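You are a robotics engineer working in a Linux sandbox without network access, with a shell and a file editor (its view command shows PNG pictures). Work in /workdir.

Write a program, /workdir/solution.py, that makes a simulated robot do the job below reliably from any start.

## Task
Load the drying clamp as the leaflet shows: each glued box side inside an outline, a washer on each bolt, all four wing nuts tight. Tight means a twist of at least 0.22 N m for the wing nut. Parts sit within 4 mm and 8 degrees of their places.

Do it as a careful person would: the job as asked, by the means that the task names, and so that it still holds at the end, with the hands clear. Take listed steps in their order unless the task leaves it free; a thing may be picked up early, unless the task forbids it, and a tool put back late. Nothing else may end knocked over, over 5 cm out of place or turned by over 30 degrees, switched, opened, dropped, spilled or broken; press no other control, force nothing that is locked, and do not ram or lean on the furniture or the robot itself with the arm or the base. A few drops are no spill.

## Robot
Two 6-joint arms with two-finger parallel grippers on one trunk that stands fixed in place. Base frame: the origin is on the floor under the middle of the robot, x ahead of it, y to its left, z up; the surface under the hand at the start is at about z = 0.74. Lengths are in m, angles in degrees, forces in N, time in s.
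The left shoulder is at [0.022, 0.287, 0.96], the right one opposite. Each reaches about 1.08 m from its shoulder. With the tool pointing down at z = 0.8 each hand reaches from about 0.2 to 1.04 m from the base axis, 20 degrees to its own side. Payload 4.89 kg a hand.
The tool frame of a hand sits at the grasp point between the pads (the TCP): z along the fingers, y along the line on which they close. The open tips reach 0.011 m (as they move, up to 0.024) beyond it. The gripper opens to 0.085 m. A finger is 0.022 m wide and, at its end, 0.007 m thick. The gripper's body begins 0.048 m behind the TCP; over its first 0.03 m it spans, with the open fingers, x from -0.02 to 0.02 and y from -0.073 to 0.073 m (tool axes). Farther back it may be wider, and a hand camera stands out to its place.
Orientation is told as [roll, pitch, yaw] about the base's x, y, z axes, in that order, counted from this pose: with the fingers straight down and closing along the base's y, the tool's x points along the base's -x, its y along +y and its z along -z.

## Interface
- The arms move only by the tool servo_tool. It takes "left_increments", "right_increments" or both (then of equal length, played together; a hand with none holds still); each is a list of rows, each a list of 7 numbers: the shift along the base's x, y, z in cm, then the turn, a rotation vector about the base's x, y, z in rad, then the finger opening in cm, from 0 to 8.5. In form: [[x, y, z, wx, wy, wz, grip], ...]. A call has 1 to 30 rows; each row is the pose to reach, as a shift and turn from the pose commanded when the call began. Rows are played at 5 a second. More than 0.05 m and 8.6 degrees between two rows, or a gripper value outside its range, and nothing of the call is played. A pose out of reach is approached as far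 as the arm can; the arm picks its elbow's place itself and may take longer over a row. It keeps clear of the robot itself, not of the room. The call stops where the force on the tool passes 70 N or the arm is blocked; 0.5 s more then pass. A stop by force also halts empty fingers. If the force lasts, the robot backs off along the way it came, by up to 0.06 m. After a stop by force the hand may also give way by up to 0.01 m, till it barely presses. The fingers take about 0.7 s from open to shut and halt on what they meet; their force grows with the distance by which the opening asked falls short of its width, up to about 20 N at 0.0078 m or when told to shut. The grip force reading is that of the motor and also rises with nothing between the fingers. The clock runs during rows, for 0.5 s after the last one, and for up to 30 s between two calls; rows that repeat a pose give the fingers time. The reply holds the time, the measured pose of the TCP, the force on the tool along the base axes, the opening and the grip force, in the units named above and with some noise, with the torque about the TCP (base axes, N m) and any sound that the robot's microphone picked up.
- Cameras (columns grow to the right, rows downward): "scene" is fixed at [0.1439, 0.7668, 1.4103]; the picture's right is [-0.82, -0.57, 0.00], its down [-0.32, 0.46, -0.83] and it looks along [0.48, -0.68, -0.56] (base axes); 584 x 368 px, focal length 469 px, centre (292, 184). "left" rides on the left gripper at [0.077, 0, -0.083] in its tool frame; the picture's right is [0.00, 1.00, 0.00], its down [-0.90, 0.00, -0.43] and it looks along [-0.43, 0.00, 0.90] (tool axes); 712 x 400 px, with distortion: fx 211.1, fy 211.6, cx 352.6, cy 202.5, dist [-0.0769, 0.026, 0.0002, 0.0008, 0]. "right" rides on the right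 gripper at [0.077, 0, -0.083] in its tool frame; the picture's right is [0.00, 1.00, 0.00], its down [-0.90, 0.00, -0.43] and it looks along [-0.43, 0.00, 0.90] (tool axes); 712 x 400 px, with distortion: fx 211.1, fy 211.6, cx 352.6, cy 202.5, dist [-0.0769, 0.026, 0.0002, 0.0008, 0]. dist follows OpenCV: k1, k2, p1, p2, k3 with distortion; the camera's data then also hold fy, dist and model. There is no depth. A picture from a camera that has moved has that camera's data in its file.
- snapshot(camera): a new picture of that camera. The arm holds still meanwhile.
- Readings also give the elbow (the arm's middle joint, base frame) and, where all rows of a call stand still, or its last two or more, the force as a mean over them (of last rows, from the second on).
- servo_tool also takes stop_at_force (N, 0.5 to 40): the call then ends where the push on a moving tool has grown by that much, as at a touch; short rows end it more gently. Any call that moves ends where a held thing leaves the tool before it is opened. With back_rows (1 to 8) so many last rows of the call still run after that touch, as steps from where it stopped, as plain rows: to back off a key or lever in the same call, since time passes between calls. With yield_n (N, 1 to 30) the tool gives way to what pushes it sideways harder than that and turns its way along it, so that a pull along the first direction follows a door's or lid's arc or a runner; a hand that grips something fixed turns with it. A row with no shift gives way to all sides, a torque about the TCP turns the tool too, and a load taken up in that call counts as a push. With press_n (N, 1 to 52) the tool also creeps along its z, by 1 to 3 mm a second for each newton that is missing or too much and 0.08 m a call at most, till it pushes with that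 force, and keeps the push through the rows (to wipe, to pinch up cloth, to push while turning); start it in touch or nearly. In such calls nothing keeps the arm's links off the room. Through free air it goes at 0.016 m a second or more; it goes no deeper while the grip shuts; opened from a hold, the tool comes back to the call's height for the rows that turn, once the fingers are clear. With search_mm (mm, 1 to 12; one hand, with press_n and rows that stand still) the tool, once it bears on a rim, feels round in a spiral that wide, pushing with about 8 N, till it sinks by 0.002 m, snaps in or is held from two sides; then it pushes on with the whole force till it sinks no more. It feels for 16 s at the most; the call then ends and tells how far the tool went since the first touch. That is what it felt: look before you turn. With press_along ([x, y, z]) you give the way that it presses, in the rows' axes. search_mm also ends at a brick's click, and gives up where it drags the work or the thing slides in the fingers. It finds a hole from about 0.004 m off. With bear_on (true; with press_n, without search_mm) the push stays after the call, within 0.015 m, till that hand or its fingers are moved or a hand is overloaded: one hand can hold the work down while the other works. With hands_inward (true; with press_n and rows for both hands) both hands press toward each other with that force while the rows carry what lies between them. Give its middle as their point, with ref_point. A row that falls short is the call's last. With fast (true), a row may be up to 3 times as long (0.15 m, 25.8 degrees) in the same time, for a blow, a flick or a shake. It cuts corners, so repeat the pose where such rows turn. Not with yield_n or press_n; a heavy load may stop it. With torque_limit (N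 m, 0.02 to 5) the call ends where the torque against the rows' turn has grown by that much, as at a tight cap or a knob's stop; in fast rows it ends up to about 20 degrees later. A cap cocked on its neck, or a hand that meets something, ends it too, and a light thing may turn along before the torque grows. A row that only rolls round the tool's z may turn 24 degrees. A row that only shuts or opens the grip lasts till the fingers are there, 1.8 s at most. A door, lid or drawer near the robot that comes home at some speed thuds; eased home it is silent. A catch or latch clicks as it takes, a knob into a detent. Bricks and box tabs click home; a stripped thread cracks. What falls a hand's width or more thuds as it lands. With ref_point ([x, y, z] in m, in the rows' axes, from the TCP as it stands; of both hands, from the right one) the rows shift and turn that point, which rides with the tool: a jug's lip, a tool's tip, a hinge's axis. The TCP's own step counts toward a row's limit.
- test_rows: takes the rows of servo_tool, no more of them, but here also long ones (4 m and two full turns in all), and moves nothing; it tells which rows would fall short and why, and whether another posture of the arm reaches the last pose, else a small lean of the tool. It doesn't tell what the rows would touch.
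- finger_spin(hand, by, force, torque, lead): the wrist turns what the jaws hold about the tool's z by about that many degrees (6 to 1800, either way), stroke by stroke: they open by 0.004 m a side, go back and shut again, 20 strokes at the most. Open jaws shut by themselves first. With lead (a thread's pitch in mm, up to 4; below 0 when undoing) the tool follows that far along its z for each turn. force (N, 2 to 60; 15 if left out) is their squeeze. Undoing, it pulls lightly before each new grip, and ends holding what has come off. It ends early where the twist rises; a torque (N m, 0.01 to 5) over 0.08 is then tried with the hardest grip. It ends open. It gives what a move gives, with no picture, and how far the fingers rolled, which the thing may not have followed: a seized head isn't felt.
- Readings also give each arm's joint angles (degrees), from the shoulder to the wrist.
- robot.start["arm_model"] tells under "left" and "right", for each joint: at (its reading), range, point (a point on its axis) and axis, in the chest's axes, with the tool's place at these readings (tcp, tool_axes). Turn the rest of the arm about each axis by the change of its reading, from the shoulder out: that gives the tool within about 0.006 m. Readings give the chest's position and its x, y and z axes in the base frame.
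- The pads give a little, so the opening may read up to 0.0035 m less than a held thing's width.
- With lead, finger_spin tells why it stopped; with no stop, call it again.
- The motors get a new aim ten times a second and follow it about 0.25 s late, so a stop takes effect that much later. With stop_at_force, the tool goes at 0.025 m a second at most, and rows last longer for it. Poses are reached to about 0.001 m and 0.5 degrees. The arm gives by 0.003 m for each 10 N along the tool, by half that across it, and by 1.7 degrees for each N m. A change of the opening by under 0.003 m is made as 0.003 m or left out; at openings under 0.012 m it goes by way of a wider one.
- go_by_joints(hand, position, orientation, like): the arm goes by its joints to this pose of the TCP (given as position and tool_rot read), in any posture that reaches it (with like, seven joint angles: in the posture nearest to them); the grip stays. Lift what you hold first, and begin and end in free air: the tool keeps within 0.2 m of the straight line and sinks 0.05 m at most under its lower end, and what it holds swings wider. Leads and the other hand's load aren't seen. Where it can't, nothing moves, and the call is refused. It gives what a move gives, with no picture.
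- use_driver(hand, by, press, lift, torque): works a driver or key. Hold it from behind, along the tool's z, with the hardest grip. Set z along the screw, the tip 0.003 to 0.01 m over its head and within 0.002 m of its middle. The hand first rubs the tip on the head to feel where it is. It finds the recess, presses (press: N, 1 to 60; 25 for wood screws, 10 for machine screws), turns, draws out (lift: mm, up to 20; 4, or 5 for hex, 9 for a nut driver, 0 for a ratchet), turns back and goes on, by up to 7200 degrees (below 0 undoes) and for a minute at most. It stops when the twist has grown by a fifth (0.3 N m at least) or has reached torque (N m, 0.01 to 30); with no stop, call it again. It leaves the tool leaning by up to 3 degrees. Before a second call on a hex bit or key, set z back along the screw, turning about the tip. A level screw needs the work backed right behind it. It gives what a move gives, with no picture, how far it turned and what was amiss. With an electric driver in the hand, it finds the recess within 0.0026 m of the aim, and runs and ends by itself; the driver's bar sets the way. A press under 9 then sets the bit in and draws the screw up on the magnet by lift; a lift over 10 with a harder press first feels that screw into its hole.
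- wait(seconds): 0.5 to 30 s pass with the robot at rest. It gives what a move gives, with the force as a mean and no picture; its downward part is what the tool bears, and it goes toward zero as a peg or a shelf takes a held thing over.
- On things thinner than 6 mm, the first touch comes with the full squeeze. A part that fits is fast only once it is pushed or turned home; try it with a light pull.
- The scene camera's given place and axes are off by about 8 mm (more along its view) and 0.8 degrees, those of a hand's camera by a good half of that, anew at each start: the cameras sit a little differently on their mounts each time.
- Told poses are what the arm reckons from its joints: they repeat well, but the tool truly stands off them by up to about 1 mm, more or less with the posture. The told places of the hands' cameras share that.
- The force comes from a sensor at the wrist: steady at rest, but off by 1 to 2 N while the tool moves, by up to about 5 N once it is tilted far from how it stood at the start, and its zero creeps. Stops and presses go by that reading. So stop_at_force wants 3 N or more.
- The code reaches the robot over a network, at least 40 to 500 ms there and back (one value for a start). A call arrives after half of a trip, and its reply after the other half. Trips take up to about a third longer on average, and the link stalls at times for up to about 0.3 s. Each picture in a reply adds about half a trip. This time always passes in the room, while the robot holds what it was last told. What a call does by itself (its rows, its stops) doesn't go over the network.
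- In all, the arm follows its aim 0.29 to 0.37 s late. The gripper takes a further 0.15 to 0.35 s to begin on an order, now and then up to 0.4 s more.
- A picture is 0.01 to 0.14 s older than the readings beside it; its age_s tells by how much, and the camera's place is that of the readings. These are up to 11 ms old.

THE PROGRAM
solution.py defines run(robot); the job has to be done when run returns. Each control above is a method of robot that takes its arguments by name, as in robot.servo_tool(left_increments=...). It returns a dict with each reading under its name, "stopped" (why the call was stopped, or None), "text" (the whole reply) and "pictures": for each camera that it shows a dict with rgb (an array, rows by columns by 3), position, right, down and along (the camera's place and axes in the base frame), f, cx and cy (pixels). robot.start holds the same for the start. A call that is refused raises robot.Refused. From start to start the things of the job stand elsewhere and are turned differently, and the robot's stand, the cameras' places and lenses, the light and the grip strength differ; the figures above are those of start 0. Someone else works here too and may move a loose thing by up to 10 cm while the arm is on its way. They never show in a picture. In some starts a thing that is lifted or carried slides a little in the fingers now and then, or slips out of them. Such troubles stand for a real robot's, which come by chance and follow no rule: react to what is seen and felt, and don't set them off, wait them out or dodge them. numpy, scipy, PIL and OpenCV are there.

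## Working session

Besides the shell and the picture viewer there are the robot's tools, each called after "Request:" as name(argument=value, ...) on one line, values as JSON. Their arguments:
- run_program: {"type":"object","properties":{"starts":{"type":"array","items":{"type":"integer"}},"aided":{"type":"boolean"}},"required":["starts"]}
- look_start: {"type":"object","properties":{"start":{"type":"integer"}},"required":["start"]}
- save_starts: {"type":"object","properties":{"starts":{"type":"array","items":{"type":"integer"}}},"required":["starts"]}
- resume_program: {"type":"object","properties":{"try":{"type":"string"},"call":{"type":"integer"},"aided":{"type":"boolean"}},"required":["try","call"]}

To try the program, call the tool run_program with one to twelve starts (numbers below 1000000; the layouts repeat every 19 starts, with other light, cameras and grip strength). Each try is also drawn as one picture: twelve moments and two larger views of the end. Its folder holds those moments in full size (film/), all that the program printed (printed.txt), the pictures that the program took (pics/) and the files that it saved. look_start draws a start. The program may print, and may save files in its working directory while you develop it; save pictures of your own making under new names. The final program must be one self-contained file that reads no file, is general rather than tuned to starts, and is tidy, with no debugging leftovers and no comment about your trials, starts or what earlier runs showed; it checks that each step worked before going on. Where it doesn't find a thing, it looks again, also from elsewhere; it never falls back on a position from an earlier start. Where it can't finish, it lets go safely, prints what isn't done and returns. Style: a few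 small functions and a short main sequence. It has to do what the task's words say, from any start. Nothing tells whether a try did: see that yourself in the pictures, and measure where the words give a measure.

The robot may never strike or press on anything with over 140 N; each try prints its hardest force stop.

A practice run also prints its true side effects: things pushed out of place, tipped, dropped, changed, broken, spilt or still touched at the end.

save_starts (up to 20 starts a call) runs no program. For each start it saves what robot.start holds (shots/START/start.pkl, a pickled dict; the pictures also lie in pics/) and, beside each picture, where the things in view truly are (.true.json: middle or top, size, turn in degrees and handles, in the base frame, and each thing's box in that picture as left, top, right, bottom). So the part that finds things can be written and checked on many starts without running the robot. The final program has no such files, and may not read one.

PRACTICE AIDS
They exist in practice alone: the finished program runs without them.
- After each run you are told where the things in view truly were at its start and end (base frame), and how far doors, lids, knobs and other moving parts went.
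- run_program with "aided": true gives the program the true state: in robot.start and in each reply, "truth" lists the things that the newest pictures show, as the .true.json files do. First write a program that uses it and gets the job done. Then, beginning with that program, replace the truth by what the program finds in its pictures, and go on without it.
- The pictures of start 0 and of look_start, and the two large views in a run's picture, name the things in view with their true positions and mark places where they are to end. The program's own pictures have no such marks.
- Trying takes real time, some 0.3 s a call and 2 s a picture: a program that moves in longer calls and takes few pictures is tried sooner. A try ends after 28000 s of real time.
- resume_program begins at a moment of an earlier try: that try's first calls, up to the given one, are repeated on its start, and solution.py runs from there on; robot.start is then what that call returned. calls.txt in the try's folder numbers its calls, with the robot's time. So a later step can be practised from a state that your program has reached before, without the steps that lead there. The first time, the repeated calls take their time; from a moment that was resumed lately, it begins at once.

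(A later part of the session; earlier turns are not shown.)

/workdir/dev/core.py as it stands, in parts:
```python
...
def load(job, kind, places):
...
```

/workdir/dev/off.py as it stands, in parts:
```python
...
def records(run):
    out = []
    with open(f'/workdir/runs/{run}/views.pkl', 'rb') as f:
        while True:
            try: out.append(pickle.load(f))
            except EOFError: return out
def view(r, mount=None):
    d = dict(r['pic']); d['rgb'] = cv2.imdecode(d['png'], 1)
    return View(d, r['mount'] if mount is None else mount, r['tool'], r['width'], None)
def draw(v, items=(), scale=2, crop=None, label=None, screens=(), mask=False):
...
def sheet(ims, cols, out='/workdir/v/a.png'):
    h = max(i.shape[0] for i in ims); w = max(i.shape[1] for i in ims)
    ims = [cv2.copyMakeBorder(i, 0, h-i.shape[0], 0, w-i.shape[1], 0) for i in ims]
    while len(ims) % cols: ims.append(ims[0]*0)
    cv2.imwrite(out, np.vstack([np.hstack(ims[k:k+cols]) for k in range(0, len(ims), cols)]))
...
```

```bash
cd /workdir/dev; cat p7_scene.py p8_handle.py p9_main.py; cat rec.py build.sh
```

```text
# ---------------------------------------------------------------- keeping track of the table

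SURVEY_SPOTS = [(-0.24, 0.30), (-0.15, 0.16), (-0.06, 0.34), (0.03, 0.18), (0.12, 0.32)]  # from the clamp, outward
ON_TABLE = np.array([0.002, 0.002, 1e-5, 1e-5, 1e-5, 0.02])  # how far the clamp's pose may be off
CALIBRATION_VIEWS = [(-135, 0.05), (-45, -0.05), (45, 0.05), (135, -0.05)]  # yaw, and how far the base is off centre


class Job:
    """The two arms and what is known of the things on the table."""

    def __init__(self, robot):
        self.arms = [Arm(robot, "left"), Arm(robot, "right")]
        self.boards, self.loose = [], []
        self.stack = []  # the parts loaded so far, posed in the base's frame
        self.surveys = 0

    def take_turn(self, arm):
        """Gets the other arm out of the way."""
        for other in self.arms:
            if other is not arm and (other.pose[0, 3] > 0.41 or other.pose[1, 3] * other.outward < 0.4):
                other.park()
        return arm

    def nearer_arm(self, point):
        return self.arms[int(point[1] < self.arms[0].clamp[1, 3] - 0.03)]

    def clamp_kind(self):
        """The base with all that is loaded on it, as one thing."""
        prisms = [prism.moved(part.pose) for part in self.stack for prism in part.kind.shape.prisms]
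        return Kind(BASE.name, Shape(BASE_SHAPE.prisms + prisms, 0.007), 0.38, 60, 0.002)

    def obstacles(self, arm):
        return self.boards + self.loose + [Part(BASE, arm.clamp)] + [Part(part.kind, arm.clamp @ part.pose)
                                                                     for part in self.stack]


def find_clamp(job, arm):
    """The clamp's rough pose, from high above."""
    kind = job.clamp_kind()
    for x, y in ((0.72, -0.03), (0.60, 0.08), (0.82, -0.12), (0.82, 0.10), (0.58, -0.15)):
        view = arm.look_at([x, y, TABLE], 0, 1.0)
        found = detect([kind], [view], (x - 0.2, y - 0.25), (x + 0.2, y + 0.25), TABLE + np.array([-0.008, 0, 0.008]))
        if found:
            return found[0].pose
    raise Failed("the clamp's base was not found")


def circle_clamp(arm, pose):
    """Pictures of the clamp from four sides."""
    pan = arm.posture(level(*pose[:3, 3]) @ DOWN)[1]
    return [arm.look_at(carry(level(*pose[:3, 3], pan + yaw * DEG), [0, aside, 0]), pan + yaw * DEG, TRANSIT)
            for yaw, aside in CALIBRATION_VIEWS]


def touch_base(arm, pose):
    """The height of the base's top, felt with shut fingers."""
    pan = arm.posture(level(*pose[:3, 3]) @ DOWN)[1]
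    tool = level(*pose[:2, 3], TABLE + BASE_HEIGHT + tip_reach(0), pan + wrap(heading(pose) - pan, np.pi / 2)) @ DOWN
    arm.opening = 0.0
    arm.travel(tool)
    touched = arm.feel(shift(z=0.008) @ tool, 6) or arm.feel(shift(z=-0.008) @ tool, step=0.002)
    top = arm.pose[2, 3] - tip_reach(0)
    arm.rise()
    arm.opening = 0.085
    if not touched or top > TABLE + BASE_HEIGHT + 0.007:
        raise Mishap("the clamp's base was not felt where it was seen")
    return top


def calibrate(job, arm):
    """Measures the base and, by it, how the arm's camera sits on its mount."""
    rough = find_clamp(job, job.take_turn(arm))
    views, guesses = [], []
    for view in circle_clamp(arm, rough):
        found = detect([BASE], [view], rough[:2, 3] - 0.04, rough[:2, 3] + 0.04, TABLE + np.array([-0.008, 0, 0.008]))
        if found:
            views.append(view)
            guesses.append(found[0].pose)
    if len(views) < 3:
        raise Mishap("the clamp's base was not seen from enough sides")
    top = touch_base(arm, fit_mount(views, guesses, TABLE + BASE_HEIGHT)[1])
    mount, base = fit_mount(views, guesses, top)
    for view in views:
        view.camera = view.told @ mount
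    if fit_shape(BASE_SHAPE, base, views, ON_TABLE / 4).support < 0.45:
        raise Mishap("the pictures of the clamp's base disagree")
    other = job.arms[0].clamp
    arm.mount, arm.clamp = mount, base @ turn(z=np.pi * (other is not None and other[:3, 0] @ base[:3, 0] < 0))
    note('calibrated', arm.side, six(departure(np.eye(4), mount)), arm.clamp[:3, 3], heading(arm.clamp) / DEG, len(views))


def clamp_has_moved(job, arm, view):
    fit = fit_shape(job.clamp_kind().shape, arm.clamp, [view], ON_TABLE)
    note('clamp', fit.support, fit.in_view, six(departure(arm.clamp, fit.pose))[:2], six(departure(arm.clamp, fit.pose))[5])
    change = carry(fit.pose, BASE_SHAPE.points) - carry(arm.clamp, BASE_SHAPE.points)
    return fit.in_view > 0.1 and (fit.support < 0.3 or np.linalg.norm(change, axis=1).max() > 0.002)


def relocate_clamp(job, arm):
    """Measures the clamp anew after it has been moved."""
    rough = find_clamp(job, arm)
    rough = level(*rough[:2, 3], arm.clamp[2, 3], heading(arm.clamp) + wrap(heading(rough) - heading(arm.clamp), np.pi))
    fit = fit_shape(job.clamp_kind().shape, rough, circle_clamp(arm, rough), 2 * ON_TABLE)
    if fit.support < 0.38:
        raise Mishap("the clamp was not seen clearly")
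    change = fit.pose @ np.linalg.inv(arm.clamp)
    for each in job.arms:
        each.clamp = change @ each.clamp


def rail_direction(washer, views):
    """The washer's pose, turned so that the fingers close across the rail under it."""
    poses = [washer @ turn(z=angle) for angle in np.arange(0, 180, 7.5) * DEG]
    return max(poses, key=lambda pose: sum(Probe(view, RAIL_SHAPE, pose, 2).peaks()[1].sum() for view in views))


def survey(job, arm, groups):
    """Looks over an arm's half of the table for these groups of kinds; each time from slightly other spots."""
    job.take_turn(arm)
    job.surveys += 1
    aside = 0.04 * np.array([np.cos(2.4 * job.surveys), np.sin(2.4 * job.surveys), 0])
    centre, table = arm.clamp[:3, 3], arm.clamp[2, 3] - BASE_HEIGHT - 0.001
    arm.opening = 0.085
    views = [arm.look_at(centre + aside + [x, y * arm.outward, 0], 0, TRANSIT + 0.02) for x, y in SURVEY_SPOTS]
    low, high = np.sort(centre[:2] + np.array([[-0.38, -0.08], [0.30, 0.58]]) * [1, arm.outward], 0)
    if not any(job.nearer_arm(board.middle()) is arm for board in job.boards):
        job.boards += detect([BOARD], views, low, high, [table])[:1]
    for kinds in groups:
        job.loose = [part for part in job.loose if part.kind not in kinds or job.nearer_arm(part.middle()) is not arm]
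        taken = [part for part in job.obstacles(arm) if part.kind is not BOARD]
        for part in detect(kinds, views, low, high, [table, table + 0.006], taken):
            if part.kind is WASHER:
                part.pose = rail_direction(part.pose, views)
            job.loose.append(part)
            note('found', part.kind.name, part.pose[:3, 3], round(heading(part.pose) / DEG), round(slant(part.pose) / DEG))


# ---------------------------------------------------------------- picking up and putting down

FINGER_ROOM = 0.005  # beside a part, as the open fingers come down
IN_HAND = np.array([0.0004, 0.002, 0.0012, 0.05, 0.015, 0.015])  # how far a held part may be off, in its own axes
SPIRAL = [0.0005 * np.sqrt(k) * np.array([np.cos(2.4 * k), np.sin(2.4 * k)]) for k in range(14)]


def clearance(tool, opening, obstacles):
    """How much room the gripper has at a pose, beyond the margin that each obstacle asks for."""
    gripper = gripper_shape(round(1000 * opening))
    points = carry(tool, gripper.points)
    room = points[:, 2].min() - TABLE - 0.0005
    for part in obstacles:
        shape, to_part = part.kind.shape, np.linalg.inv(part.pose)
        if distance(part.pose, tool) < 0.15 + abs(shape.points).max() + 0.2 * np.sin(slant(tool)):
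            gap = min(shape.gap(carry(to_part, points)).min(),
                      gripper.gap(carry(np.linalg.inv(to_part @ tool), shape.points)).min())
            room = min(room, gap - (0.001 if part.kind is BOARD else 0.002))
    return room


def grips(part):
    """Ways to hold a part, the handiest first: their cost, the tool's pose in the part's frame, and a lean to it."""
    kind, ways = part.kind, []
    yaws = {LYING_NUT: (90,), WASHER: (90, -90, 75, -75, 105, -105)}.get(kind, (90, -90))
    rolls = (0, 3, -3, 6, -6) if kind in (CAUL, SIDE, BATTEN) else (0,)
    for yaw, along, pitch, roll, lift in product(yaws, kind.shifts, kind.pitches, rolls, (0, 1.5, 3)):
        tips = shift(0, along / 1000, kind.tips + lift / 1000) @ turn(z=yaw * DEG) @ turn(y=pitch * DEG) @ DOWN
        back = shift(z=-tip_reach(kind.width))
        cost = abs(along) / 2 + abs(pitch) / 2 + 2 * abs(roll) + 3 * lift + abs(abs(yaw) - 90) / 2
        ways.append((cost, tips @ back, np.linalg.inv(back) @ turn(x=roll * DEG) @ back))
    return sorted(ways, key=lambda way: way[0])


def reachable(arm, tool, rise):
    return arm.reaches(tool) and arm.reaches(shift(z=rise) @ tool)


def choose_place(job, arm, held, places):
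    """The place to which the arm can bring a part held so with the least turn of its wrist, or None."""
    tools = [(place, place @ np.linalg.inv(held.pose)) for place in places]
    for place, tool in sorted(tools, key=lambda entry: abs(arm.posture(entry[1])[2])):
        over_bolts = arm.clamp[2, 3] + BOLT_LENGTH + 0.008 - place[2, 3]
        if reachable(arm, tool, over_bolts) and clearance(tool, held.kind.width + 0.008, job.obstacles(arm)) > -0.001:
            return place
    return None


def plan_grasp(job, arm, part, fits):
    """The cheapest grip with room round it whose hold fits what is to come: its cost, the grip and its lean."""
    others, best = [other for other in job.obstacles(arm) if other is not part], None
    for cost, grip, lean in grips(part):
        tool = part.pose @ grip @ lean
        if best and cost >= best[0]:
            break
        if reachable(arm, tool, 0.03):
            room = min(clearance(tool, part.kind.width + 2 * FINGER_ROOM, others),
                       part.kind.shape.gap(carry(grip @ lean, gripper_shape(round(1000 * part.kind.width) + 10).points)).min() - 0.001)
            cost += 10000 * max(0, -room) + abs(arm.posture(tool)[2])
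            if room > -0.003 and (not best or cost < best[0]) and fits(Part(part.kind, np.linalg.inv(grip))):
                best = cost, grip, lean
    return best


def confirm(part, views):
    """Brings a part's pose up to date from close pictures."""
    fit = fit_shape(part.kind.shape, part.pose, views, part.kind.spread() / len(views))
    note('confirm', part.kind.name, fit.support, fit.in_view, six(departure(part.pose, fit.pose)), fit.pose[2, 3])
    if fit.support < part.kind.support - 0.05 or not looks_right(Part(part.kind, fit.pose), views):
        raise Mishap(f"a {part.kind.name} is not where it was")
    part.pose = fit.pose
    if slant(fit.pose) < 2.5 * DEG:
        part.pose = level(*fit.pose[:3, 3], heading(fit.pose))


def pick(job, arm, part, grip, lean):
    kind = part.kind
    job.take_turn(arm).opening = 0.085
    job.loose.remove(part)
    views = [arm.look_at(part.middle(), heading(part.pose @ grip @ DOWN), TRANSIT)]
    confirm(part, views)
    arm.opening = kind.width + 2 * FINGER_ROOM
    arm.travel(part.pose @ grip @ lean)
    if arm.feel(shift(z=0.03) @ part.pose @ grip @ lean, 6):
        raise Mishap(f"something is in the way over a {kind.name}")
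    arm.play([arm.aim] * 2)
    confirm(part, views + [arm.look()])
    tool = part.pose @ grip @ lean
    arm.settle(shift(z=0.02) @ tool)
    if arm.feel(tool, step=0.003):
        arm.move(shift(z=0.001) @ arm.aim, hold=1)
    short = arm.pose[2, 3] - tool[2, 3]
    if short > 0.0045:
        raise Mishap(f"the fingers met something beside a {kind.name}")
    arm.grip(max(0.0, kind.width - 0.012))
    note('picked', kind.name, 'short', short * 1e3, 'width', arm.width * 1e3, arm.force)
    if abs(arm.width - kind.width + 0.001) > 0.0035:
        raise Mishap(f"the fingers missed a {kind.name}")
    arm.held = Part(kind, np.linalg.inv(shift(z=short) @ grip))
    arm.rise()


def measure_hold(arm):
    """Looks how the part lies in the fingers; returns the picture."""
    view, kind = arm.look(), arm.held.kind
    view.load = []
    for spread in (IN_HAND, IN_HAND * [1, 3, 3, 4, 2, 2]):
        fit = fit_shape(kind.shape, arm.pose @ arm.held.pose, [view], spread)
        note('hold', kind.name, fit.support, fit.in_view, six(departure(arm.pose @ arm.held.pose, fit.pose)), arm.width * 1e3)
        if fit.support > kind.support - 0.1:
            arm.held = Part(kind, np.linalg.inv(arm.pose) @ fit.pose)
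            view.load = [(kind.shape, fit.pose)]
            return view
    raise Mishap(f"the {kind.name} is not seen in the fingers")


def let_go(arm):
    arm.grip(min(0.085, arm.held.kind.width + 0.008))
    arm.held = None
    arm.rise()


def hover(job, arm, places):
    """Holds the part just over the bolts above one of its places (in the base's frame); returns that place."""
    for _ in range(4):
        place = choose_place(job, arm, arm.held, [arm.clamp @ place for place in places])
        if place is None:
            raise Mishap(f"the {arm.held.kind.name} can't be brought to its place as it is held")
        over = level(*place[:2, 3], arm.clamp[2, 3] + BOLT_LENGTH + 0.006, heading(place))
        if distance(arm.pose @ arm.held.pose, over) > 0.01:
            arm.travel(over @ np.linalg.inv(arm.held.pose))
        arm.settle(over @ np.linalg.inv(arm.held.pose))
        before = arm.held.pose
        if clamp_has_moved(job, arm, measure_hold(arm)):
            relocate_clamp(job, arm)
        elif abs(departure(before, arm.held.pose)[:3]).max() < 0.002:
            return place
    raise Mishap(f"the {arm.held.kind.name} doesn't stay put in the fingers")


def tool_for(arm, place, z, aside=(0, 0)):
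    """The tool's pose that holds the part level over a place, at a height."""
    return level(*(place[:2, 3] + aside), z, heading(place)) @ np.linalg.inv(arm.held.pose)


def slip_over_bolts(arm, place):
    """Feels the part's holes over the bolts' tips."""
    tips = arm.clamp[2, 3] + BOLT_LENGTH
    for aside in SPIRAL:
        arm.settle(tool_for(arm, place, tips + 0.003, aside))
        if not arm.feel(tool_for(arm, place, tips - 0.007, aside), step=0.002):
            note('over', aside * 1e3, arm.force)
            return aside
        note('rim', aside * 1e3, ((arm.pose @ arm.held.pose)[2, 3] - tips) * 1e3, arm.force, arm.torque)
    raise Mishap(f"the {arm.held.kind.name} doesn't go over the bolts")


def put(job, arm, places):
    """Sets the held part down at one of its places and looks that it lies there."""
    kind = arm.held.kind
    place = hover(job, arm, places)
    aside = (0, 0) if kind is SIDE else slip_over_bolts(arm, place)
    if not arm.feel(tool_for(arm, place, place[2, 3] + 0.006, aside), 7):
        arm.feel(tool_for(arm, place, place[2, 3] - 0.004, aside), step=0.002)
    short = (arm.pose @ arm.held.pose)[2, 3] - place[2, 3]
    note('put', kind.name, short * 1e3, arm.force, arm.torque)
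    if short > (0.008 if kind is WASHER else 0.003):
        raise Mishap(f"the {kind.name} doesn't go down to its place")
    let_go(arm)
    arm.opening = 0.085
    fit = fit_shape(kind.shape, place, [arm.look_at(place[:3, 3], heading(arm.pose @ DOWN), TRANSIT)], kind.spread() / 2)
    off = departure(place, fit.pose)
    note('lies', kind.name, fit.support, fit.in_view, six(off))
    if fit.support < 0.35 or np.hypot(*off[:2]) > 0.003 or abs(off[5]) > 5 * DEG:
        raise Mishap(f"the {kind.name} doesn't lie at its place")
    job.stack.append(Part(kind, np.linalg.inv(arm.clamp) @ place @ nudge(off * [1, 1, 0, 0, 0, 1])))


# ---------------------------------------------------------------- the job

def leaflet():
    """The parts in the leaflet's order, each with the poses in the base's frame at which it lies right."""
    steps, z = [], 0.0
    for kind in (SIDE, CAUL, SIDE, CAUL, SIDE, CAUL, BATTEN, WASHER):
        spots = {CAUL: [(0, 0)], WASHER: BOLTS}.get(kind, [(0.048, 0), (-0.048, 0)])
        yaws = np.arange(0, 360, 15 if kind is WASHER else 180) * DEG
        steps += [(kind, [level(*spot, z, yaw) for yaw in yaws]) for spot in spots]
        z += kind.shape.prisms[0].top[0, 2]
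    return steps


def load(job, kind, places):
    plans = []
    for part in job.loose:
        if part.kind is kind:
            arm = job.nearer_arm(part.middle())
            fits = lambda held: choose_place(job, arm, held, [arm.clamp @ place for place in places]) is not None
            plan = plan_grasp(job, arm, part, fits)
            if plan:
                plans.append((*plan, arm, part))
    cost, grip, lean, arm, part = min(plans, key=lambda plan: plan[0])
    note('plan', kind.name, part.pose[:3, 3], cost, [round(p[0], 1) for p in plans])
    pick(job, arm, part, grip, lean)
    put(job, arm, places)


def run(robot):
    job = Job(robot)
    for arm in job.arms:
        calibrate(job, arm)
    for arm in job.arms[::-1]:
        survey(job, arm, [[CAUL], [BATTEN], [SIDE], [WASHER]])
    for kind, places in leaflet():
        load(job, kind, places)
    for arm in job.arms:
        arm.park()


import pickle as _pk, sys
_log = []
_tag = ['']
_look = Arm.look
def _rec(self):
    r = self.robot.snapshot(camera=self.side)
    pic = r['pictures'][self.side]
    d = {k: v for k, v in pic.items() if k != 'rgb'}
    d['png'] = cv2.imencode('.png', np.ascontiguousarray(pic['rgb']))[1]
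    with open('views.pkl', 'ab') as f:
        _pk.dump(dict(pic=d, side=self.side, mount=self.mount, tool=self.pose, width=self.width, tag=_tag[0] or sys._getframe(1).f_code.co_name + '<' + sys._getframe(2).f_code.co_name, truth=r.get('truth'), clamp=self.clamp, held=(self.held.kind.name, self.held.kind is LYING_NUT, self.held.pose) if self.held else None), f)
    _log.append(1)
    v = View(pic, self.mount, self.pose, self.width, self.held); v.n = len(_log) - 1
    return v
Arm.look = _rec
def show(a, tag):
    e = Rotation.from_matrix((a.pose @ DOWN)[:3, :3]).as_euler('xyz', degrees=True)
    print(tag, a.pose[:3, 3].round(4), e.round(1), 'w', a.width, 'f', a.force, 't', a.torque)
def tool(x, y, z, yaw=0, pitch=0): return level(x, y, z, yaw*DEG) @ turn(y=pitch*DEG) @ DOWN
def six(d): return np.round(np.asarray(d)*np.r_[[1e3]*3, [1/DEG]*3], 1).tolist()
def note(*a): print('#%d' % len(_log), *[np.round(x, 3).tolist() if isinstance(x, (float, np.ndarray)) else x for x in a])
#!/bin/bash
# usage: build.sh [extra files appended]
cd /workdir/dev; cat p[0-9]*.py > core.py; cat core.py "$@" > ../solution.py; python3 -m py_compile ../solution.py
```

```bash
cd /workdir; cat runs/012_start19/printed.txt; cat runs/012_start19/calls.txt | tail -40; cat dev/off.py dev/t4.py
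```

```text
#5 calibrated left [5.6, -4.5, 3.3, -0.4, -0.1, -0.5] [0.678, 0.013, 0.752] -179.647 3
#10 calibrated right [1.1, 0.7, 1.9, -0.1, 0.0, -0.5] [0.678, 0.01, 0.753] -179.706 4
#15 found caul [0.771, -0.22, 0.746] 90 0
#15 found box side [0.651, -0.278, 0.745] 90 0
#15 found box side [0.655, -0.161, 0.745] 170 0
#15 found box side [0.575, -0.362, 0.744] 23 0
#15 found box side [0.5, -0.438, 0.742] 2 8
#15 found box side [0.556, -0.278, 0.744] 90 0
#15 found box side [0.666, -0.385, 0.744] 88 0
#15 found washer [0.748, -0.341, 0.752] 90 1
#15 found washer [0.803, -0.341, 0.752] 90 1
#15 found washer [0.748, -0.393, 0.752] 90 0
#15 found washer [0.803, -0.393, 0.752] 90 0
#15 found washer [0.945, -0.115, 0.752] 30 1
#15 found washer [0.865, -0.178, 0.75] 157 1
#20 found caul [0.602, 0.342, 0.746] 90 0
#20 found caul [0.796, 0.4, 0.746] 33 0
#20 found batten [0.762, 0.166, 0.744] 90 1
#20 found batten [0.762, 0.222, 0.744] 90 1
#20 plan box side [0.651, -0.278, 0.745] 0.013 [np.float64(0.0), np.float64(1.2), np.float64(1.0), np.float64(1.2), np.float64(0.0), np.float64(0.1)]
#21 confirm box side 0.893 1.0 [0.1, 0.2, -0.0, 0.1, -0.6, -0.2] 0.744
#22 confirm box side 0.861 1.0 [0.0, -0.0, 0.7, 0.2, -0.4, 0.1] 0.745
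#22 picked box side short 0.765 width 48.1 [0.3, 0.2, 0.8]
#23 hold box side 0.84 0.821 [-0.3, 0.2, -0.2, -0.1, -0.3, 0.0] 48.1
#23 clamp 0.561 0.692 [-0.3, -0.4] -0.5
#23 put box side 0.62 [-0.3, 0.4, 1.4] [-0.07, -0.05, 0.02]
#24 lies box side 0.801 1.0 [-0.6, 0.7, 0.5, 0.6, -0.3, 0.3]
#24 plan box side [0.556, -0.278, 0.744] 0.017 [np.float64(1.2), np.float64(1.0), np.float64(1.2), np.float64(0.0), np.float64(0.1)]
#25 confirm box side 0.896 1.0 [-0.0, 0.3, -0.2, 0.2, 0.5, 0.0] 0.744
#26 confirm box side 0.875 1.0 [-0.1, -0.1, 0.8, 0.2, 0.2, -0.1] 0.745
#26 picked box side short -0.69 width 48.1 [-0.9, 0.3, -0.3]
#27 hold box side 0.839 0.821 [-0.4, 1.5, 0.0, -0.0, 0.1, 0.1] 48.1
#27 clamp 0.592 0.721 [0.3, -0.3] 0.3
#27 put box side 0.447 [-0.4, -0.4, 1.0] [0.05, -0.07, 0.04]
#28 lies box side 0.734 1.0 [-0.2, -0.1, -0.3, 0.3, 0.0, 0.3]
#28 plan caul [0.771, -0.22, 0.746] 0.092 [np.float64(0.1), np.float64(0.1), np.float64(1.1)]
#29 confirm caul 0.883 1.0 [0.4, -0.2, -0.0, 0.2, -0.0, 0.0] 0.746
#30 confirm caul 0.886 0.867 [-0.0, 0.1, 0.2, -0.0, -0.1, -0.0] 0.746
#30 picked caul short 0.002 width 12.1 [-0.2, -0.1, 0.8]
#31 hold caul 0.851 0.64 [-0.5, 1.0, 0.3, -0.2, -0.1, -0.1] 12.1
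#31 clamp 0.459 0.133 [0.3, 1.1] 1.0
Traceback (most recent call last):
  File "solution.py", line 1019, in run
    load(job, kind, places)
    ~~~~^^^^^^^^^^^^^^^^^^^
  File "solution.py", line 1009, in load
    put(job, arm, places)
    ~~~^^^^^^^^^^^^^^^^^^
  File "solution.py", line 966, in put
    place = hover(job, arm, places)
  File "solution.py", line 940, in hover
    relocate_clamp(job, arm)
    ~~~~~~~~~~~~~~^^^^^^^^^^
  File "solution.py", line 773, in relocate_clamp
    raise Mishap("the clamp was not seen clearly")
<run_path>.Mishap: the clamp was not seen clearly
112 254.7 s servo_tool
113 256.7 s servo_tool
114 258.1 s servo_tool
115 259.6 s servo_tool
116 261.0 s servo_tool
117 261.3 s snapshot
118 265.2 s servo_tool
119 265.5 s snapshot
120 267.7 s servo_tool
121 272.7 s servo_tool
122 273.8 s servo_tool
123 275.0 s servo_tool
124 275.3 s snapshot
125 276.8 s servo_tool
126 278.0 s servo_tool
127 279.2 s servo_tool
128 280.5 s servo_tool
129 281.8 s servo_tool
130 284.0 s servo_tool
131 286.1 s servo_tool
132 287.5 s servo_tool
133 289.0 s servo_tool
134 292.5 s servo_tool
135 293.9 s servo_tool
136 295.2 s servo_tool
137 296.4 s servo_tool
138 297.6 s servo_tool
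139 297.9 s snapshot
140 299.4 s servo_tool
141 300.4 s servo_tool
142 304.1 s servo_tool
143 304.3 s snapshot
144 311.5 s servo_tool
145 311.8 s snapshot
146 315.5 s servo_tool
147 315.8 s snapshot
148 319.6 s servo_tool
149 319.9 s snapshot
150 323.7 s servo_tool
151 323.9 s snapshot
import pickle, sys, time, glob
sys.path.insert(0, '/workdir/dev')
from core import *
np.set_printoptions(suppress=True, linewidth=170)
def records(run):
    out = []
    with open(f'/workdir/runs/{run}/views.pkl', 'rb') as f:
        while True:
            try: out.append(pickle.load(f))
            except EOFError: return out
def view(r, mount=None):
    d = dict(r['pic']); d['rgb'] = cv2.imdecode(d['png'], 1)
    return View(d, r['mount'] if mount is None else mount, r['tool'], r['width'], None)
def draw(v, items=(), scale=2, crop=None, label=None, screens=(), mask=False):
    im = cv2.resize(v.rgb.astype(np.uint8)[:, :, ::-1], None, fx=scale, fy=scale, interpolation=cv2.INTER_CUBIC)
    if mask:
        for p in v.gripper.prisms[:-2]:
            uv = v.project(carry(v.tool, np.array(p.edges(.002))[:, :3]))
            for q in (uv + .5)*scale - .5:
                if abs(q).max() < 5000: cv2.circle(im, tuple(np.round(q).astype(int)), 0, (0, 255, 255), -1)
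    for it in items:
        shape, pose = it[:2]; col = it[2] if len(it) > 2 else (0, 0, 255)
        s = shape.seen_from(carry(np.linalg.inv(pose), v.camera[:3, 3]))
        P = carry(pose, s[:, :3]); P = P[v.shows(P)]
        for q in (v.project(P) + .5)*scale - .5: cv2.circle(im, tuple(np.round(q).astype(int)), 1 if scale > 2.5 else 0, col, -1)
    if crop is not None:
        if len(crop) == 2:
            c = v.project(np.array(crop[0], float)[None])[0]; h = crop[1]
            im = cv2.getRectSubPix(im, (int(2*h*scale), int(2*h*scale)), tuple((c*scale).round().clip(0, [im.shape[1]-1, im.shape[0]-1])))
        else: im = im[int(crop[1]*scale):int(crop[3]*scale), int(crop[0]*scale):int(crop[2]*scale)]
    im = np.ascontiguousarray(im)
    if label: cv2.putText(im, label, (3, 14), 0, .45, (0, 0, 255), 1)
    return im
def sheet(ims, cols, out='/workdir/v/a.png'):
    h = max(i.shape[0] for i in ims); w = max(i.shape[1] for i in ims)
    ims = [cv2.copyMakeBorder(i, 0, h-i.shape[0], 0, w-i.shape[1], 0) for i in ims]
    while len(ims) % cols: ims.append(ims[0]*0)
    cv2.imwrite(out, np.vstack([np.hstack(ims[k:k+cols]) for k in range(0, len(ims), cols)]))
def fmt(p):
    return '%.4f %.4f %.4f ' % tuple(p[:3, 3]) + 'r%.1f p%.1f y%.2f' % tuple(Rotation.from_matrix(p[:3, :3]).as_euler('xyz', degrees=True))
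def true_base(recs):
    b = [t for r in recs for t in r['truth'] if 'base' in t['name']][0]
    return level(*b['centre'][:2], .752, b['yaw']*DEG)
from off import *
run=sys.argv[1]; tags=sys.argv[2].split(',')
recs=records(run)
ims=[draw(view(r),scale=float(sys.argv[3]) if len(sys.argv)>3 else 1,label=f"{i} {r['side']} {r['tag']}") for i,r in enumerate(recs) if r['tag'] in tags]
sheet(ims,int(sys.argv[4]) if len(sys.argv)>4 else 2)
```

```bash
cd /workdir/dev; cat > t4.py <<'EOF'
from off import *
# usage: t4.py RUN i,j,k [scale] [cols]   (indices as in the notes: #n = record n-1)
run=sys.argv[1]; idx=[int(x)-1 for x in sys.argv[2].split(',')]
recs=records(run)
ims=[draw(view(recs[i]),scale=float(sys.argv[3]) if len(sys.argv)>3 else 1,label=f"#{i+1} {recs[i]['side']} {recs[i]['tag']}") for i in idx]
sheet(ims,int(sys.argv[4]) if len(sys.argv)>4 else 2)
EOF
python3 t4.py 012_start19 23,24,30,31,32,33 1 2
```

```text
(no output)
```

View /workdir/v/a.png

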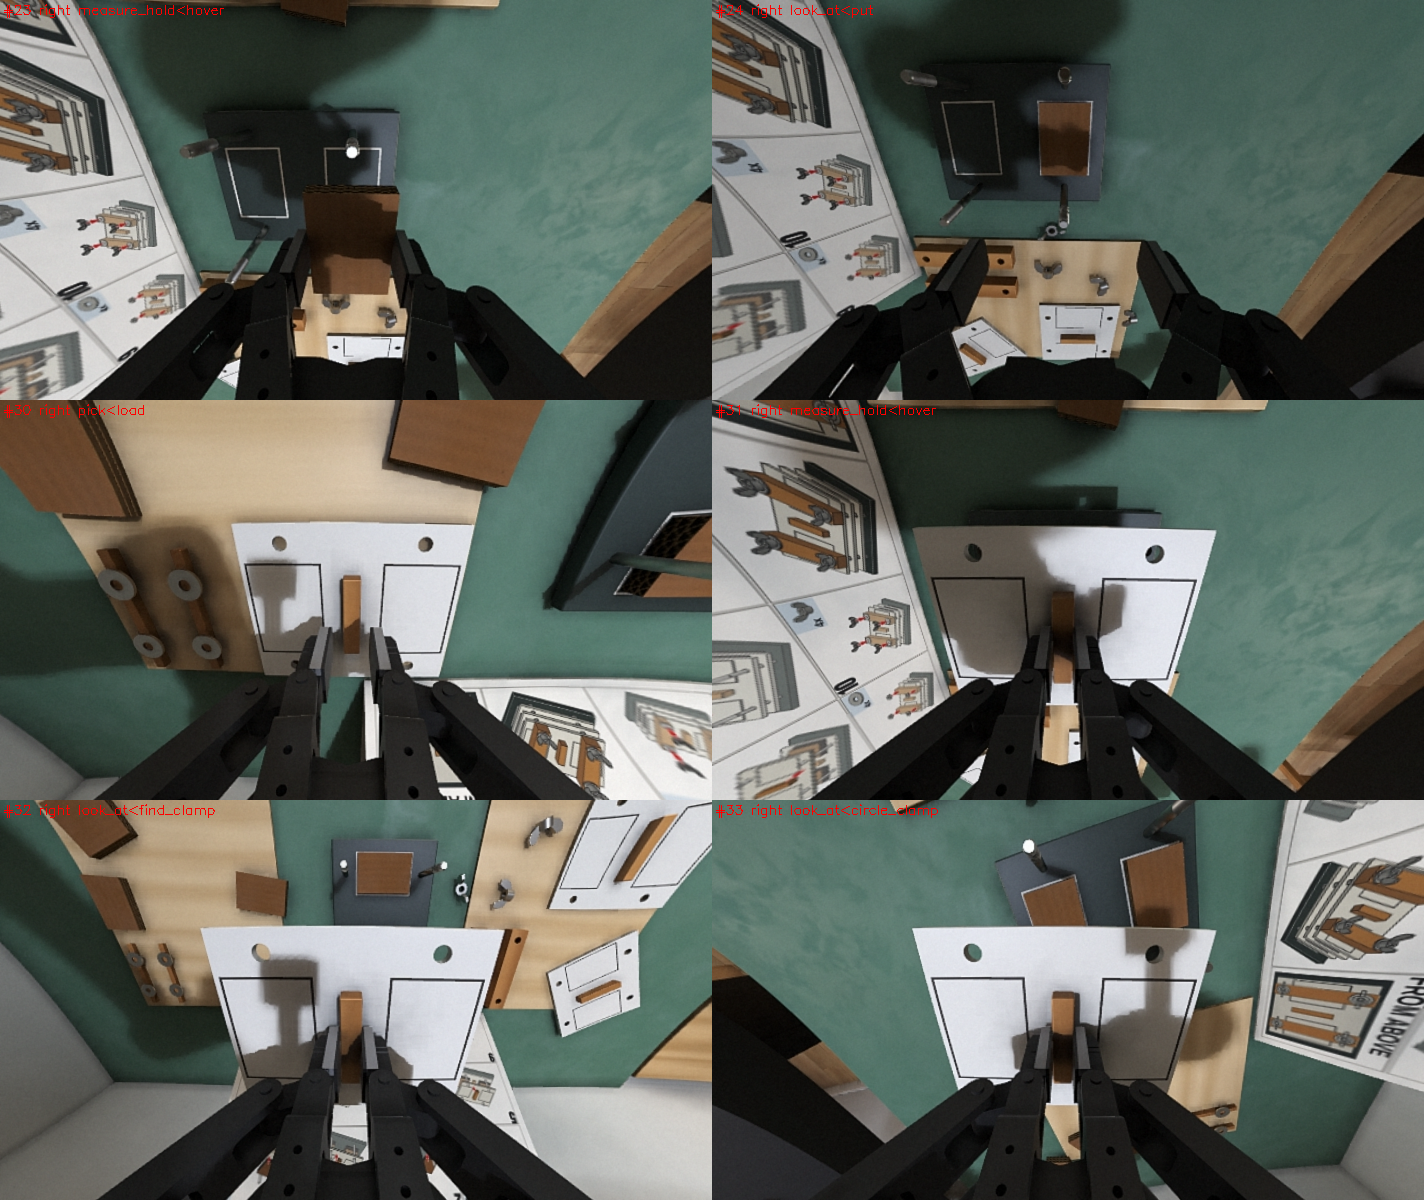

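```bash
cd /workdir; python3 - <<'EOF'
import json,glob
for s in range(0,19,3):
    seen={}
    for f in glob.glob(f'shots/{s}/pics/*.true.json'):
        d=json.load(open(f))
        L=d if isinstance(d,list) else d.get('things',d)
        for t in L:
            seen[t['name']]=t
    print(s,[ (k) for k in seen if 'side' not in k and 'washer' not in k and 'caul' not in k])
    for k,t in seen.items():
        if 'leaf' in k or 'base' in k or 'stand' in k or 'easel' in k: print('   ',{a:b for a,b in t.items() if a!='box'})
EOF
ls runs/012_start19 runs/012_start19/film
```

```text
0 ['drying clamp base', 'beech batten']
    {'name': 'drying clamp base', 'centre': [0.678, 0.011, 0.788], 'size': [0.18, 0.14, 0.097], 'yaw': -180.0, 'tilt': 0, 'foot_top_z': [0.74, 0.837]}
3 ['drying clamp base', 'beech batten']
    {'name': 'drying clamp base', 'centre': [0.8, -0.092, 0.788], 'size': [0.18, 0.14, 0.097], 'yaw': -171.0, 'tilt': 0, 'foot_top_z': [0.74, 0.837]}
6 ['drying clamp base', 'beech batten']
    {'name': 'drying clamp base', 'centre': [0.713, -0.117, 0.788], 'size': [0.18, 0.14, 0.097], 'yaw': -17.0, 'tilt': 0, 'foot_top_z': [0.74, 0.837]}
9 ['drying clamp base', 'beech batten']
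    {'name': 'drying clamp base', 'centre': [0.725, -0.027, 0.788], 'size': [0.18, 0.14, 0.097], 'yaw': 5.0, 'tilt': 0, 'foot_top_z': [0.74, 0.837]}
12 ['drying clamp base', 'beech batten']
    {'name': 'drying clamp base', 'centre': [0.805, 0.02, 0.788], 'size': [0.18, 0.14, 0.097], 'yaw': -88.0, 'tilt': 0, 'foot_top_z': [0.74, 0.837]}
15 ['drying clamp base', 'beech batten']
    {'name': 'drying clamp base', 'centre': [0.751, 0.018, 0.788], 'size': [0.18, 0.14, 0.097], 'yaw': 175.0, 'tilt': 0, 'foot_top_z': [0.74, 0.837]}
18 ['drying clamp base', 'beech batten']
    {'name': 'drying clamp base', 'centre': [0.837, -0.02, 0.788], 'size': [0.18, 0.14, 0.097], 'yaw': -90.0, 'tilt': 0, 'foot_top_z': [0.74, 0.837]}
runs/012_start19:
calls.txt
film
film.png
pics
printed.txt
solution.py
views.pkl

runs/012_start19/film:
00_0s.png
01_25s.png
02_40s.png
03_62s.png
04_90s.png
05_106s.png
06_137s.png
07_179s.png
08_213s.png
09_253s.png
10_282s.png
11_324s.png
```

View /workdir/start0/pics/000_scene.png

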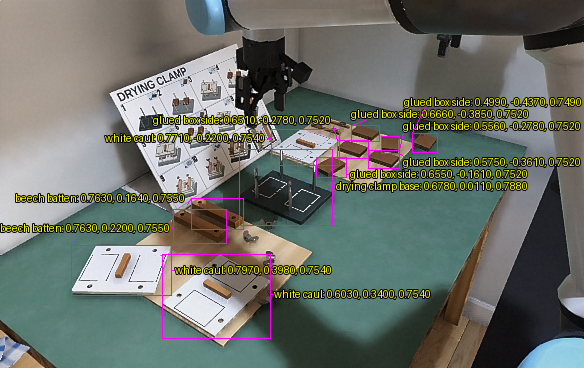

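```bash
cd /workdir; cat runs/008_start0/printed.txt | cut -c1-220 | head -60; sed -n '/^def run/,$p' runs/008_start0/solution.py
```

```text
grip [0.4223 0.204  0.7682] [ -0.   -0.1 -20.2] w 0.015 f [ 0.3  0.5 -0.3] t [-0.08  0.07  0.  ]
hover [0.6302 0.0613 0.8695] [-1.000e-01  2.000e-01  1.199e+02] w 0.015 f [-0.2 -0.1 -0.5] t [ 0.   -0.01  0.  ]
True 0.8652712055243272
touch [0.6305 0.0607 0.8652] [-1.000e-01  2.000e-01  1.199e+02] w 0.015 f [-0.1  0.1  0.6] t [-0.02  0.01 -0.02]
turn [0.6299 0.0615 0.8626] [ 0.  0. 60.] w 0.015 f [-1.4  2.6 -0.6] t [0.03 0.04 0.06]
None
turn [0.6297 0.0619 0.8623] [ 0.  -0.2 -0.2] w 0.015 f [-4.   4.6  4.5] t [0.   0.04 0.03]
None
turn [0.6298 0.0621 0.8621] [  0.    0.2 -60.3] w 0.015 f [-5.2  5.6  5.5] t [0.1  0.05 0.05]
None
turn [0.63   0.062  0.8617] [ 0.000e+00  1.000e-01 -1.199e+02] w 0.015 f [-0.8  4.6  2.1] t [0.08 0.02 0.03]
None
True
pull [0.6301 0.062  0.8617] [-1.0e-01  2.0e-01 -1.2e+02] w 0.015 f [-2.1  3.5  0. ] t [-0.03  0.01  0.02]
spin [0.6301 0.0616 0.86  ] [  -0.5    0.3 -121.3] w 0.0441 f [-0.2  0.3 -0.4] t [-0.04  0.    0.01]
(['clock: 143.2', 'fingers rolled: 720.0', 'strokes: 7'], None)
spin [0.6297 0.0619 0.8595] [-1.000e-01  4.000e-01 -1.715e+02] w 0.0248 f [ 0.   0.4 -0.5] t [-0.06  0.02  0.  ]
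(['clock: 205.5', 'fingers rolled: 950.0', 'strokes: 6'], None)
def run(robot):
    L = Arm(robot, 'left')
    snap = lambda: robot.snapshot(camera='left')
    h = 0.003 + tip_reach(0.016)
    T = tool(.4222, .2038, .74+h, -20)
    L.opening = 0.03
    L.go(shift(z=.04) @ T); L.settle(T); snap(); L.grip(0); show(L, 'grip'); snap()
    L.go(tool(.4222, .2038, .89, -20))
    B = tool(.6300, .0609, .837+h, 120)
    L.go(shift(z=.03) @ B); L.settle(shift(z=.004) @ B); show(L, 'hover'); snap()
    print(L.feel(shift(z=-.008) @ B, step=.001), B[2, 3]); show(L, 'touch'); snap()
    for k in range(4):
        g = L.aim @ turn(z=60*DEG)
        s = L.go(g, press_n=4); show(L, 'turn'); print(s)
    snap()
    print(L.feel(shift(z=.004) @ L.aim, force=4, step=.001)); show(L, 'pull')
    r = L.read(robot.finger_spin(hand='left', by=720, lead=1.25, torque=0.3)); show(L, 'spin'); print(extra(r)); snap()
    r = L.read(robot.finger_spin(hand='left', by=1800, lead=1.25, torque=0.3)); show(L, 'spin'); print(extra(r)); snap()
    L.aim = L.pose.copy(); L.opening = 0.04
    L.go(shift(z=.03) @ L.aim); snap()
```

```bash
cd /workdir; sed -n '/^def run/,$p' runs/007_start0/solution.py; cut -c1-200 runs/007_start0/printed.txt | head -30; cat dev/t12.py
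```

```text
def run(robot):
    L = Arm(robot, 'left')
    snap = lambda: robot.snapshot(camera='left')
    show(L, 'start')
    ax = np.array([np.cos(26*DEG), np.sin(26*DEG), 0])
    g = np.array([0.575, 0.215, 0.754]) + ax*0.004
    p = g + ax*0.003; p[2] = 0.746+0.0015+tip_reach(0.038)
    T = tool(*p, 26-180)
    L.opening = 0.052
    L.go(shift(z=.1) @ T); L.go(shift(z=.02) @ T); L.go(T, hold=1); show(L, 'down'); L.grip(0); show(L, 'grip')
    L.go(shift(z=.06) @ T)
    gl = carry(np.linalg.inv(T), g)
    L.go(tool(.42, .2, .85, 70)); show(L, 'over')
    T2 = tool(.42, .2, .74+.0165, 70, 68) @ shift(*-gl)
    L.go(shift(z=.02) @ T2, hold=1); show(L, 'tilted'); snap(); robot.snapshot(camera='scene')
    print(L.feel(shift(z=-.003) @ T2, step=.002), T2[:3, 3]); show(L, 'touch')
    L.grip(.055); snap()
    L.go(shift(z=.06) @ L.aim); L.go(tool(.45, .2, .80), hold=1); snap()
    L.go(tool(.47, .2, .79, 0, 20), hold=1); snap()
    L.go(tool(.42, .25, .79, 90, 20), hold=1); snap()
    L.go(tool(.42, .15, .79, -90, 20), hold=1); snap(); show(L, 'end')
start [0.6538 0.112  1.012 ] [0.  0.  0.1] w 0.0851 f [0. 0. 0.] t [0. 0. 0.] post [  0.629 -15.947  16.047]
down [0.5817 0.2182 0.7717] [   0.    -0.3 -153.9] w 0.0525 f [0.4 0.2 0.1] t [-0.05  0.09  0.01] post [   0.448   -7.319 -146.582]
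grip [0.5818 0.2179 0.7708] [   0.    -0.3 -153.9] w 0.0388 f [0.3 0.3 0.2] t [-0.04  0.05  0.  ] post [   0.448   -7.349 -146.552]
over [0.4206 0.1996 0.8503] [ 0.2  0.  69.9] w 0.0388 f [ 0.6  0.1 -0.2] t [-0.02  0.12  0.  ] post [  0.33  -13.105  83.005]
tilted [0.4255 0.2139 0.7861] [-0.5 68.  69.5] w 0.0388 f [ 0.8 -0.2  1.8] t [ 0.16 -0.1   0.08] post [ 0.367 18.129 25.342]
True [0.42504106 0.2138502  0.76569058]
touch [0.4254 0.2136 0.7653] [-0.5 67.9 69.5] w 0.0388 f [ 1.  -1.   1.6] t [ 0.15 -0.07  0.  ] post [ 0.367 18.078 25.478]
end [0.4203 0.1502 0.7895] [  0.1  20.  -90. ] w 0.0556 f [-0.1  1.2 -0.6] t [-0.1   0.05 -0.05] post [  0.394 -29.105 -59.383]
from t8 import *
class A(Arm):
    def __init__(s,side): s.side=side; s.outward=1 if side=='left' else -1
L,R=A('left'),A('right')
def lean(a,p):
    T=level(*p,a.posture(level(*p)@DOWN)[1])@DOWN; pan=a.posture(T)[1]
    for k in range(40):
        if a.posture(shift(*p)@turn(k*DEG*np.sin(pan),-k*DEG*np.cos(pan))@shift(*-np.array(p))@T)[0]<.808: return k
if __name__=='__main__':
  for run in allruns():
    b=pickle.load(open(f'../v/{run}.mounts','rb'))['left'][1]
    print(run,b[:2,3].round(3),[(round(L.posture(level(*p[:2],.87)@DOWN)[0],3).item(),lean(L,[*p[:2],.87]),lean(R,[*p[:2],.87])) for p in carry(b,np.c_[BOLTS,[0]*4])], 'centre',lean(L,[*b[:2,3],.89]),lean(R,[*b[:2,3],.89]))
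for z in (.78,.82,.86,.9,.95,1.0): print(z,round(L.posture(level(.85,0,z)@DOWN)[0],3))
```

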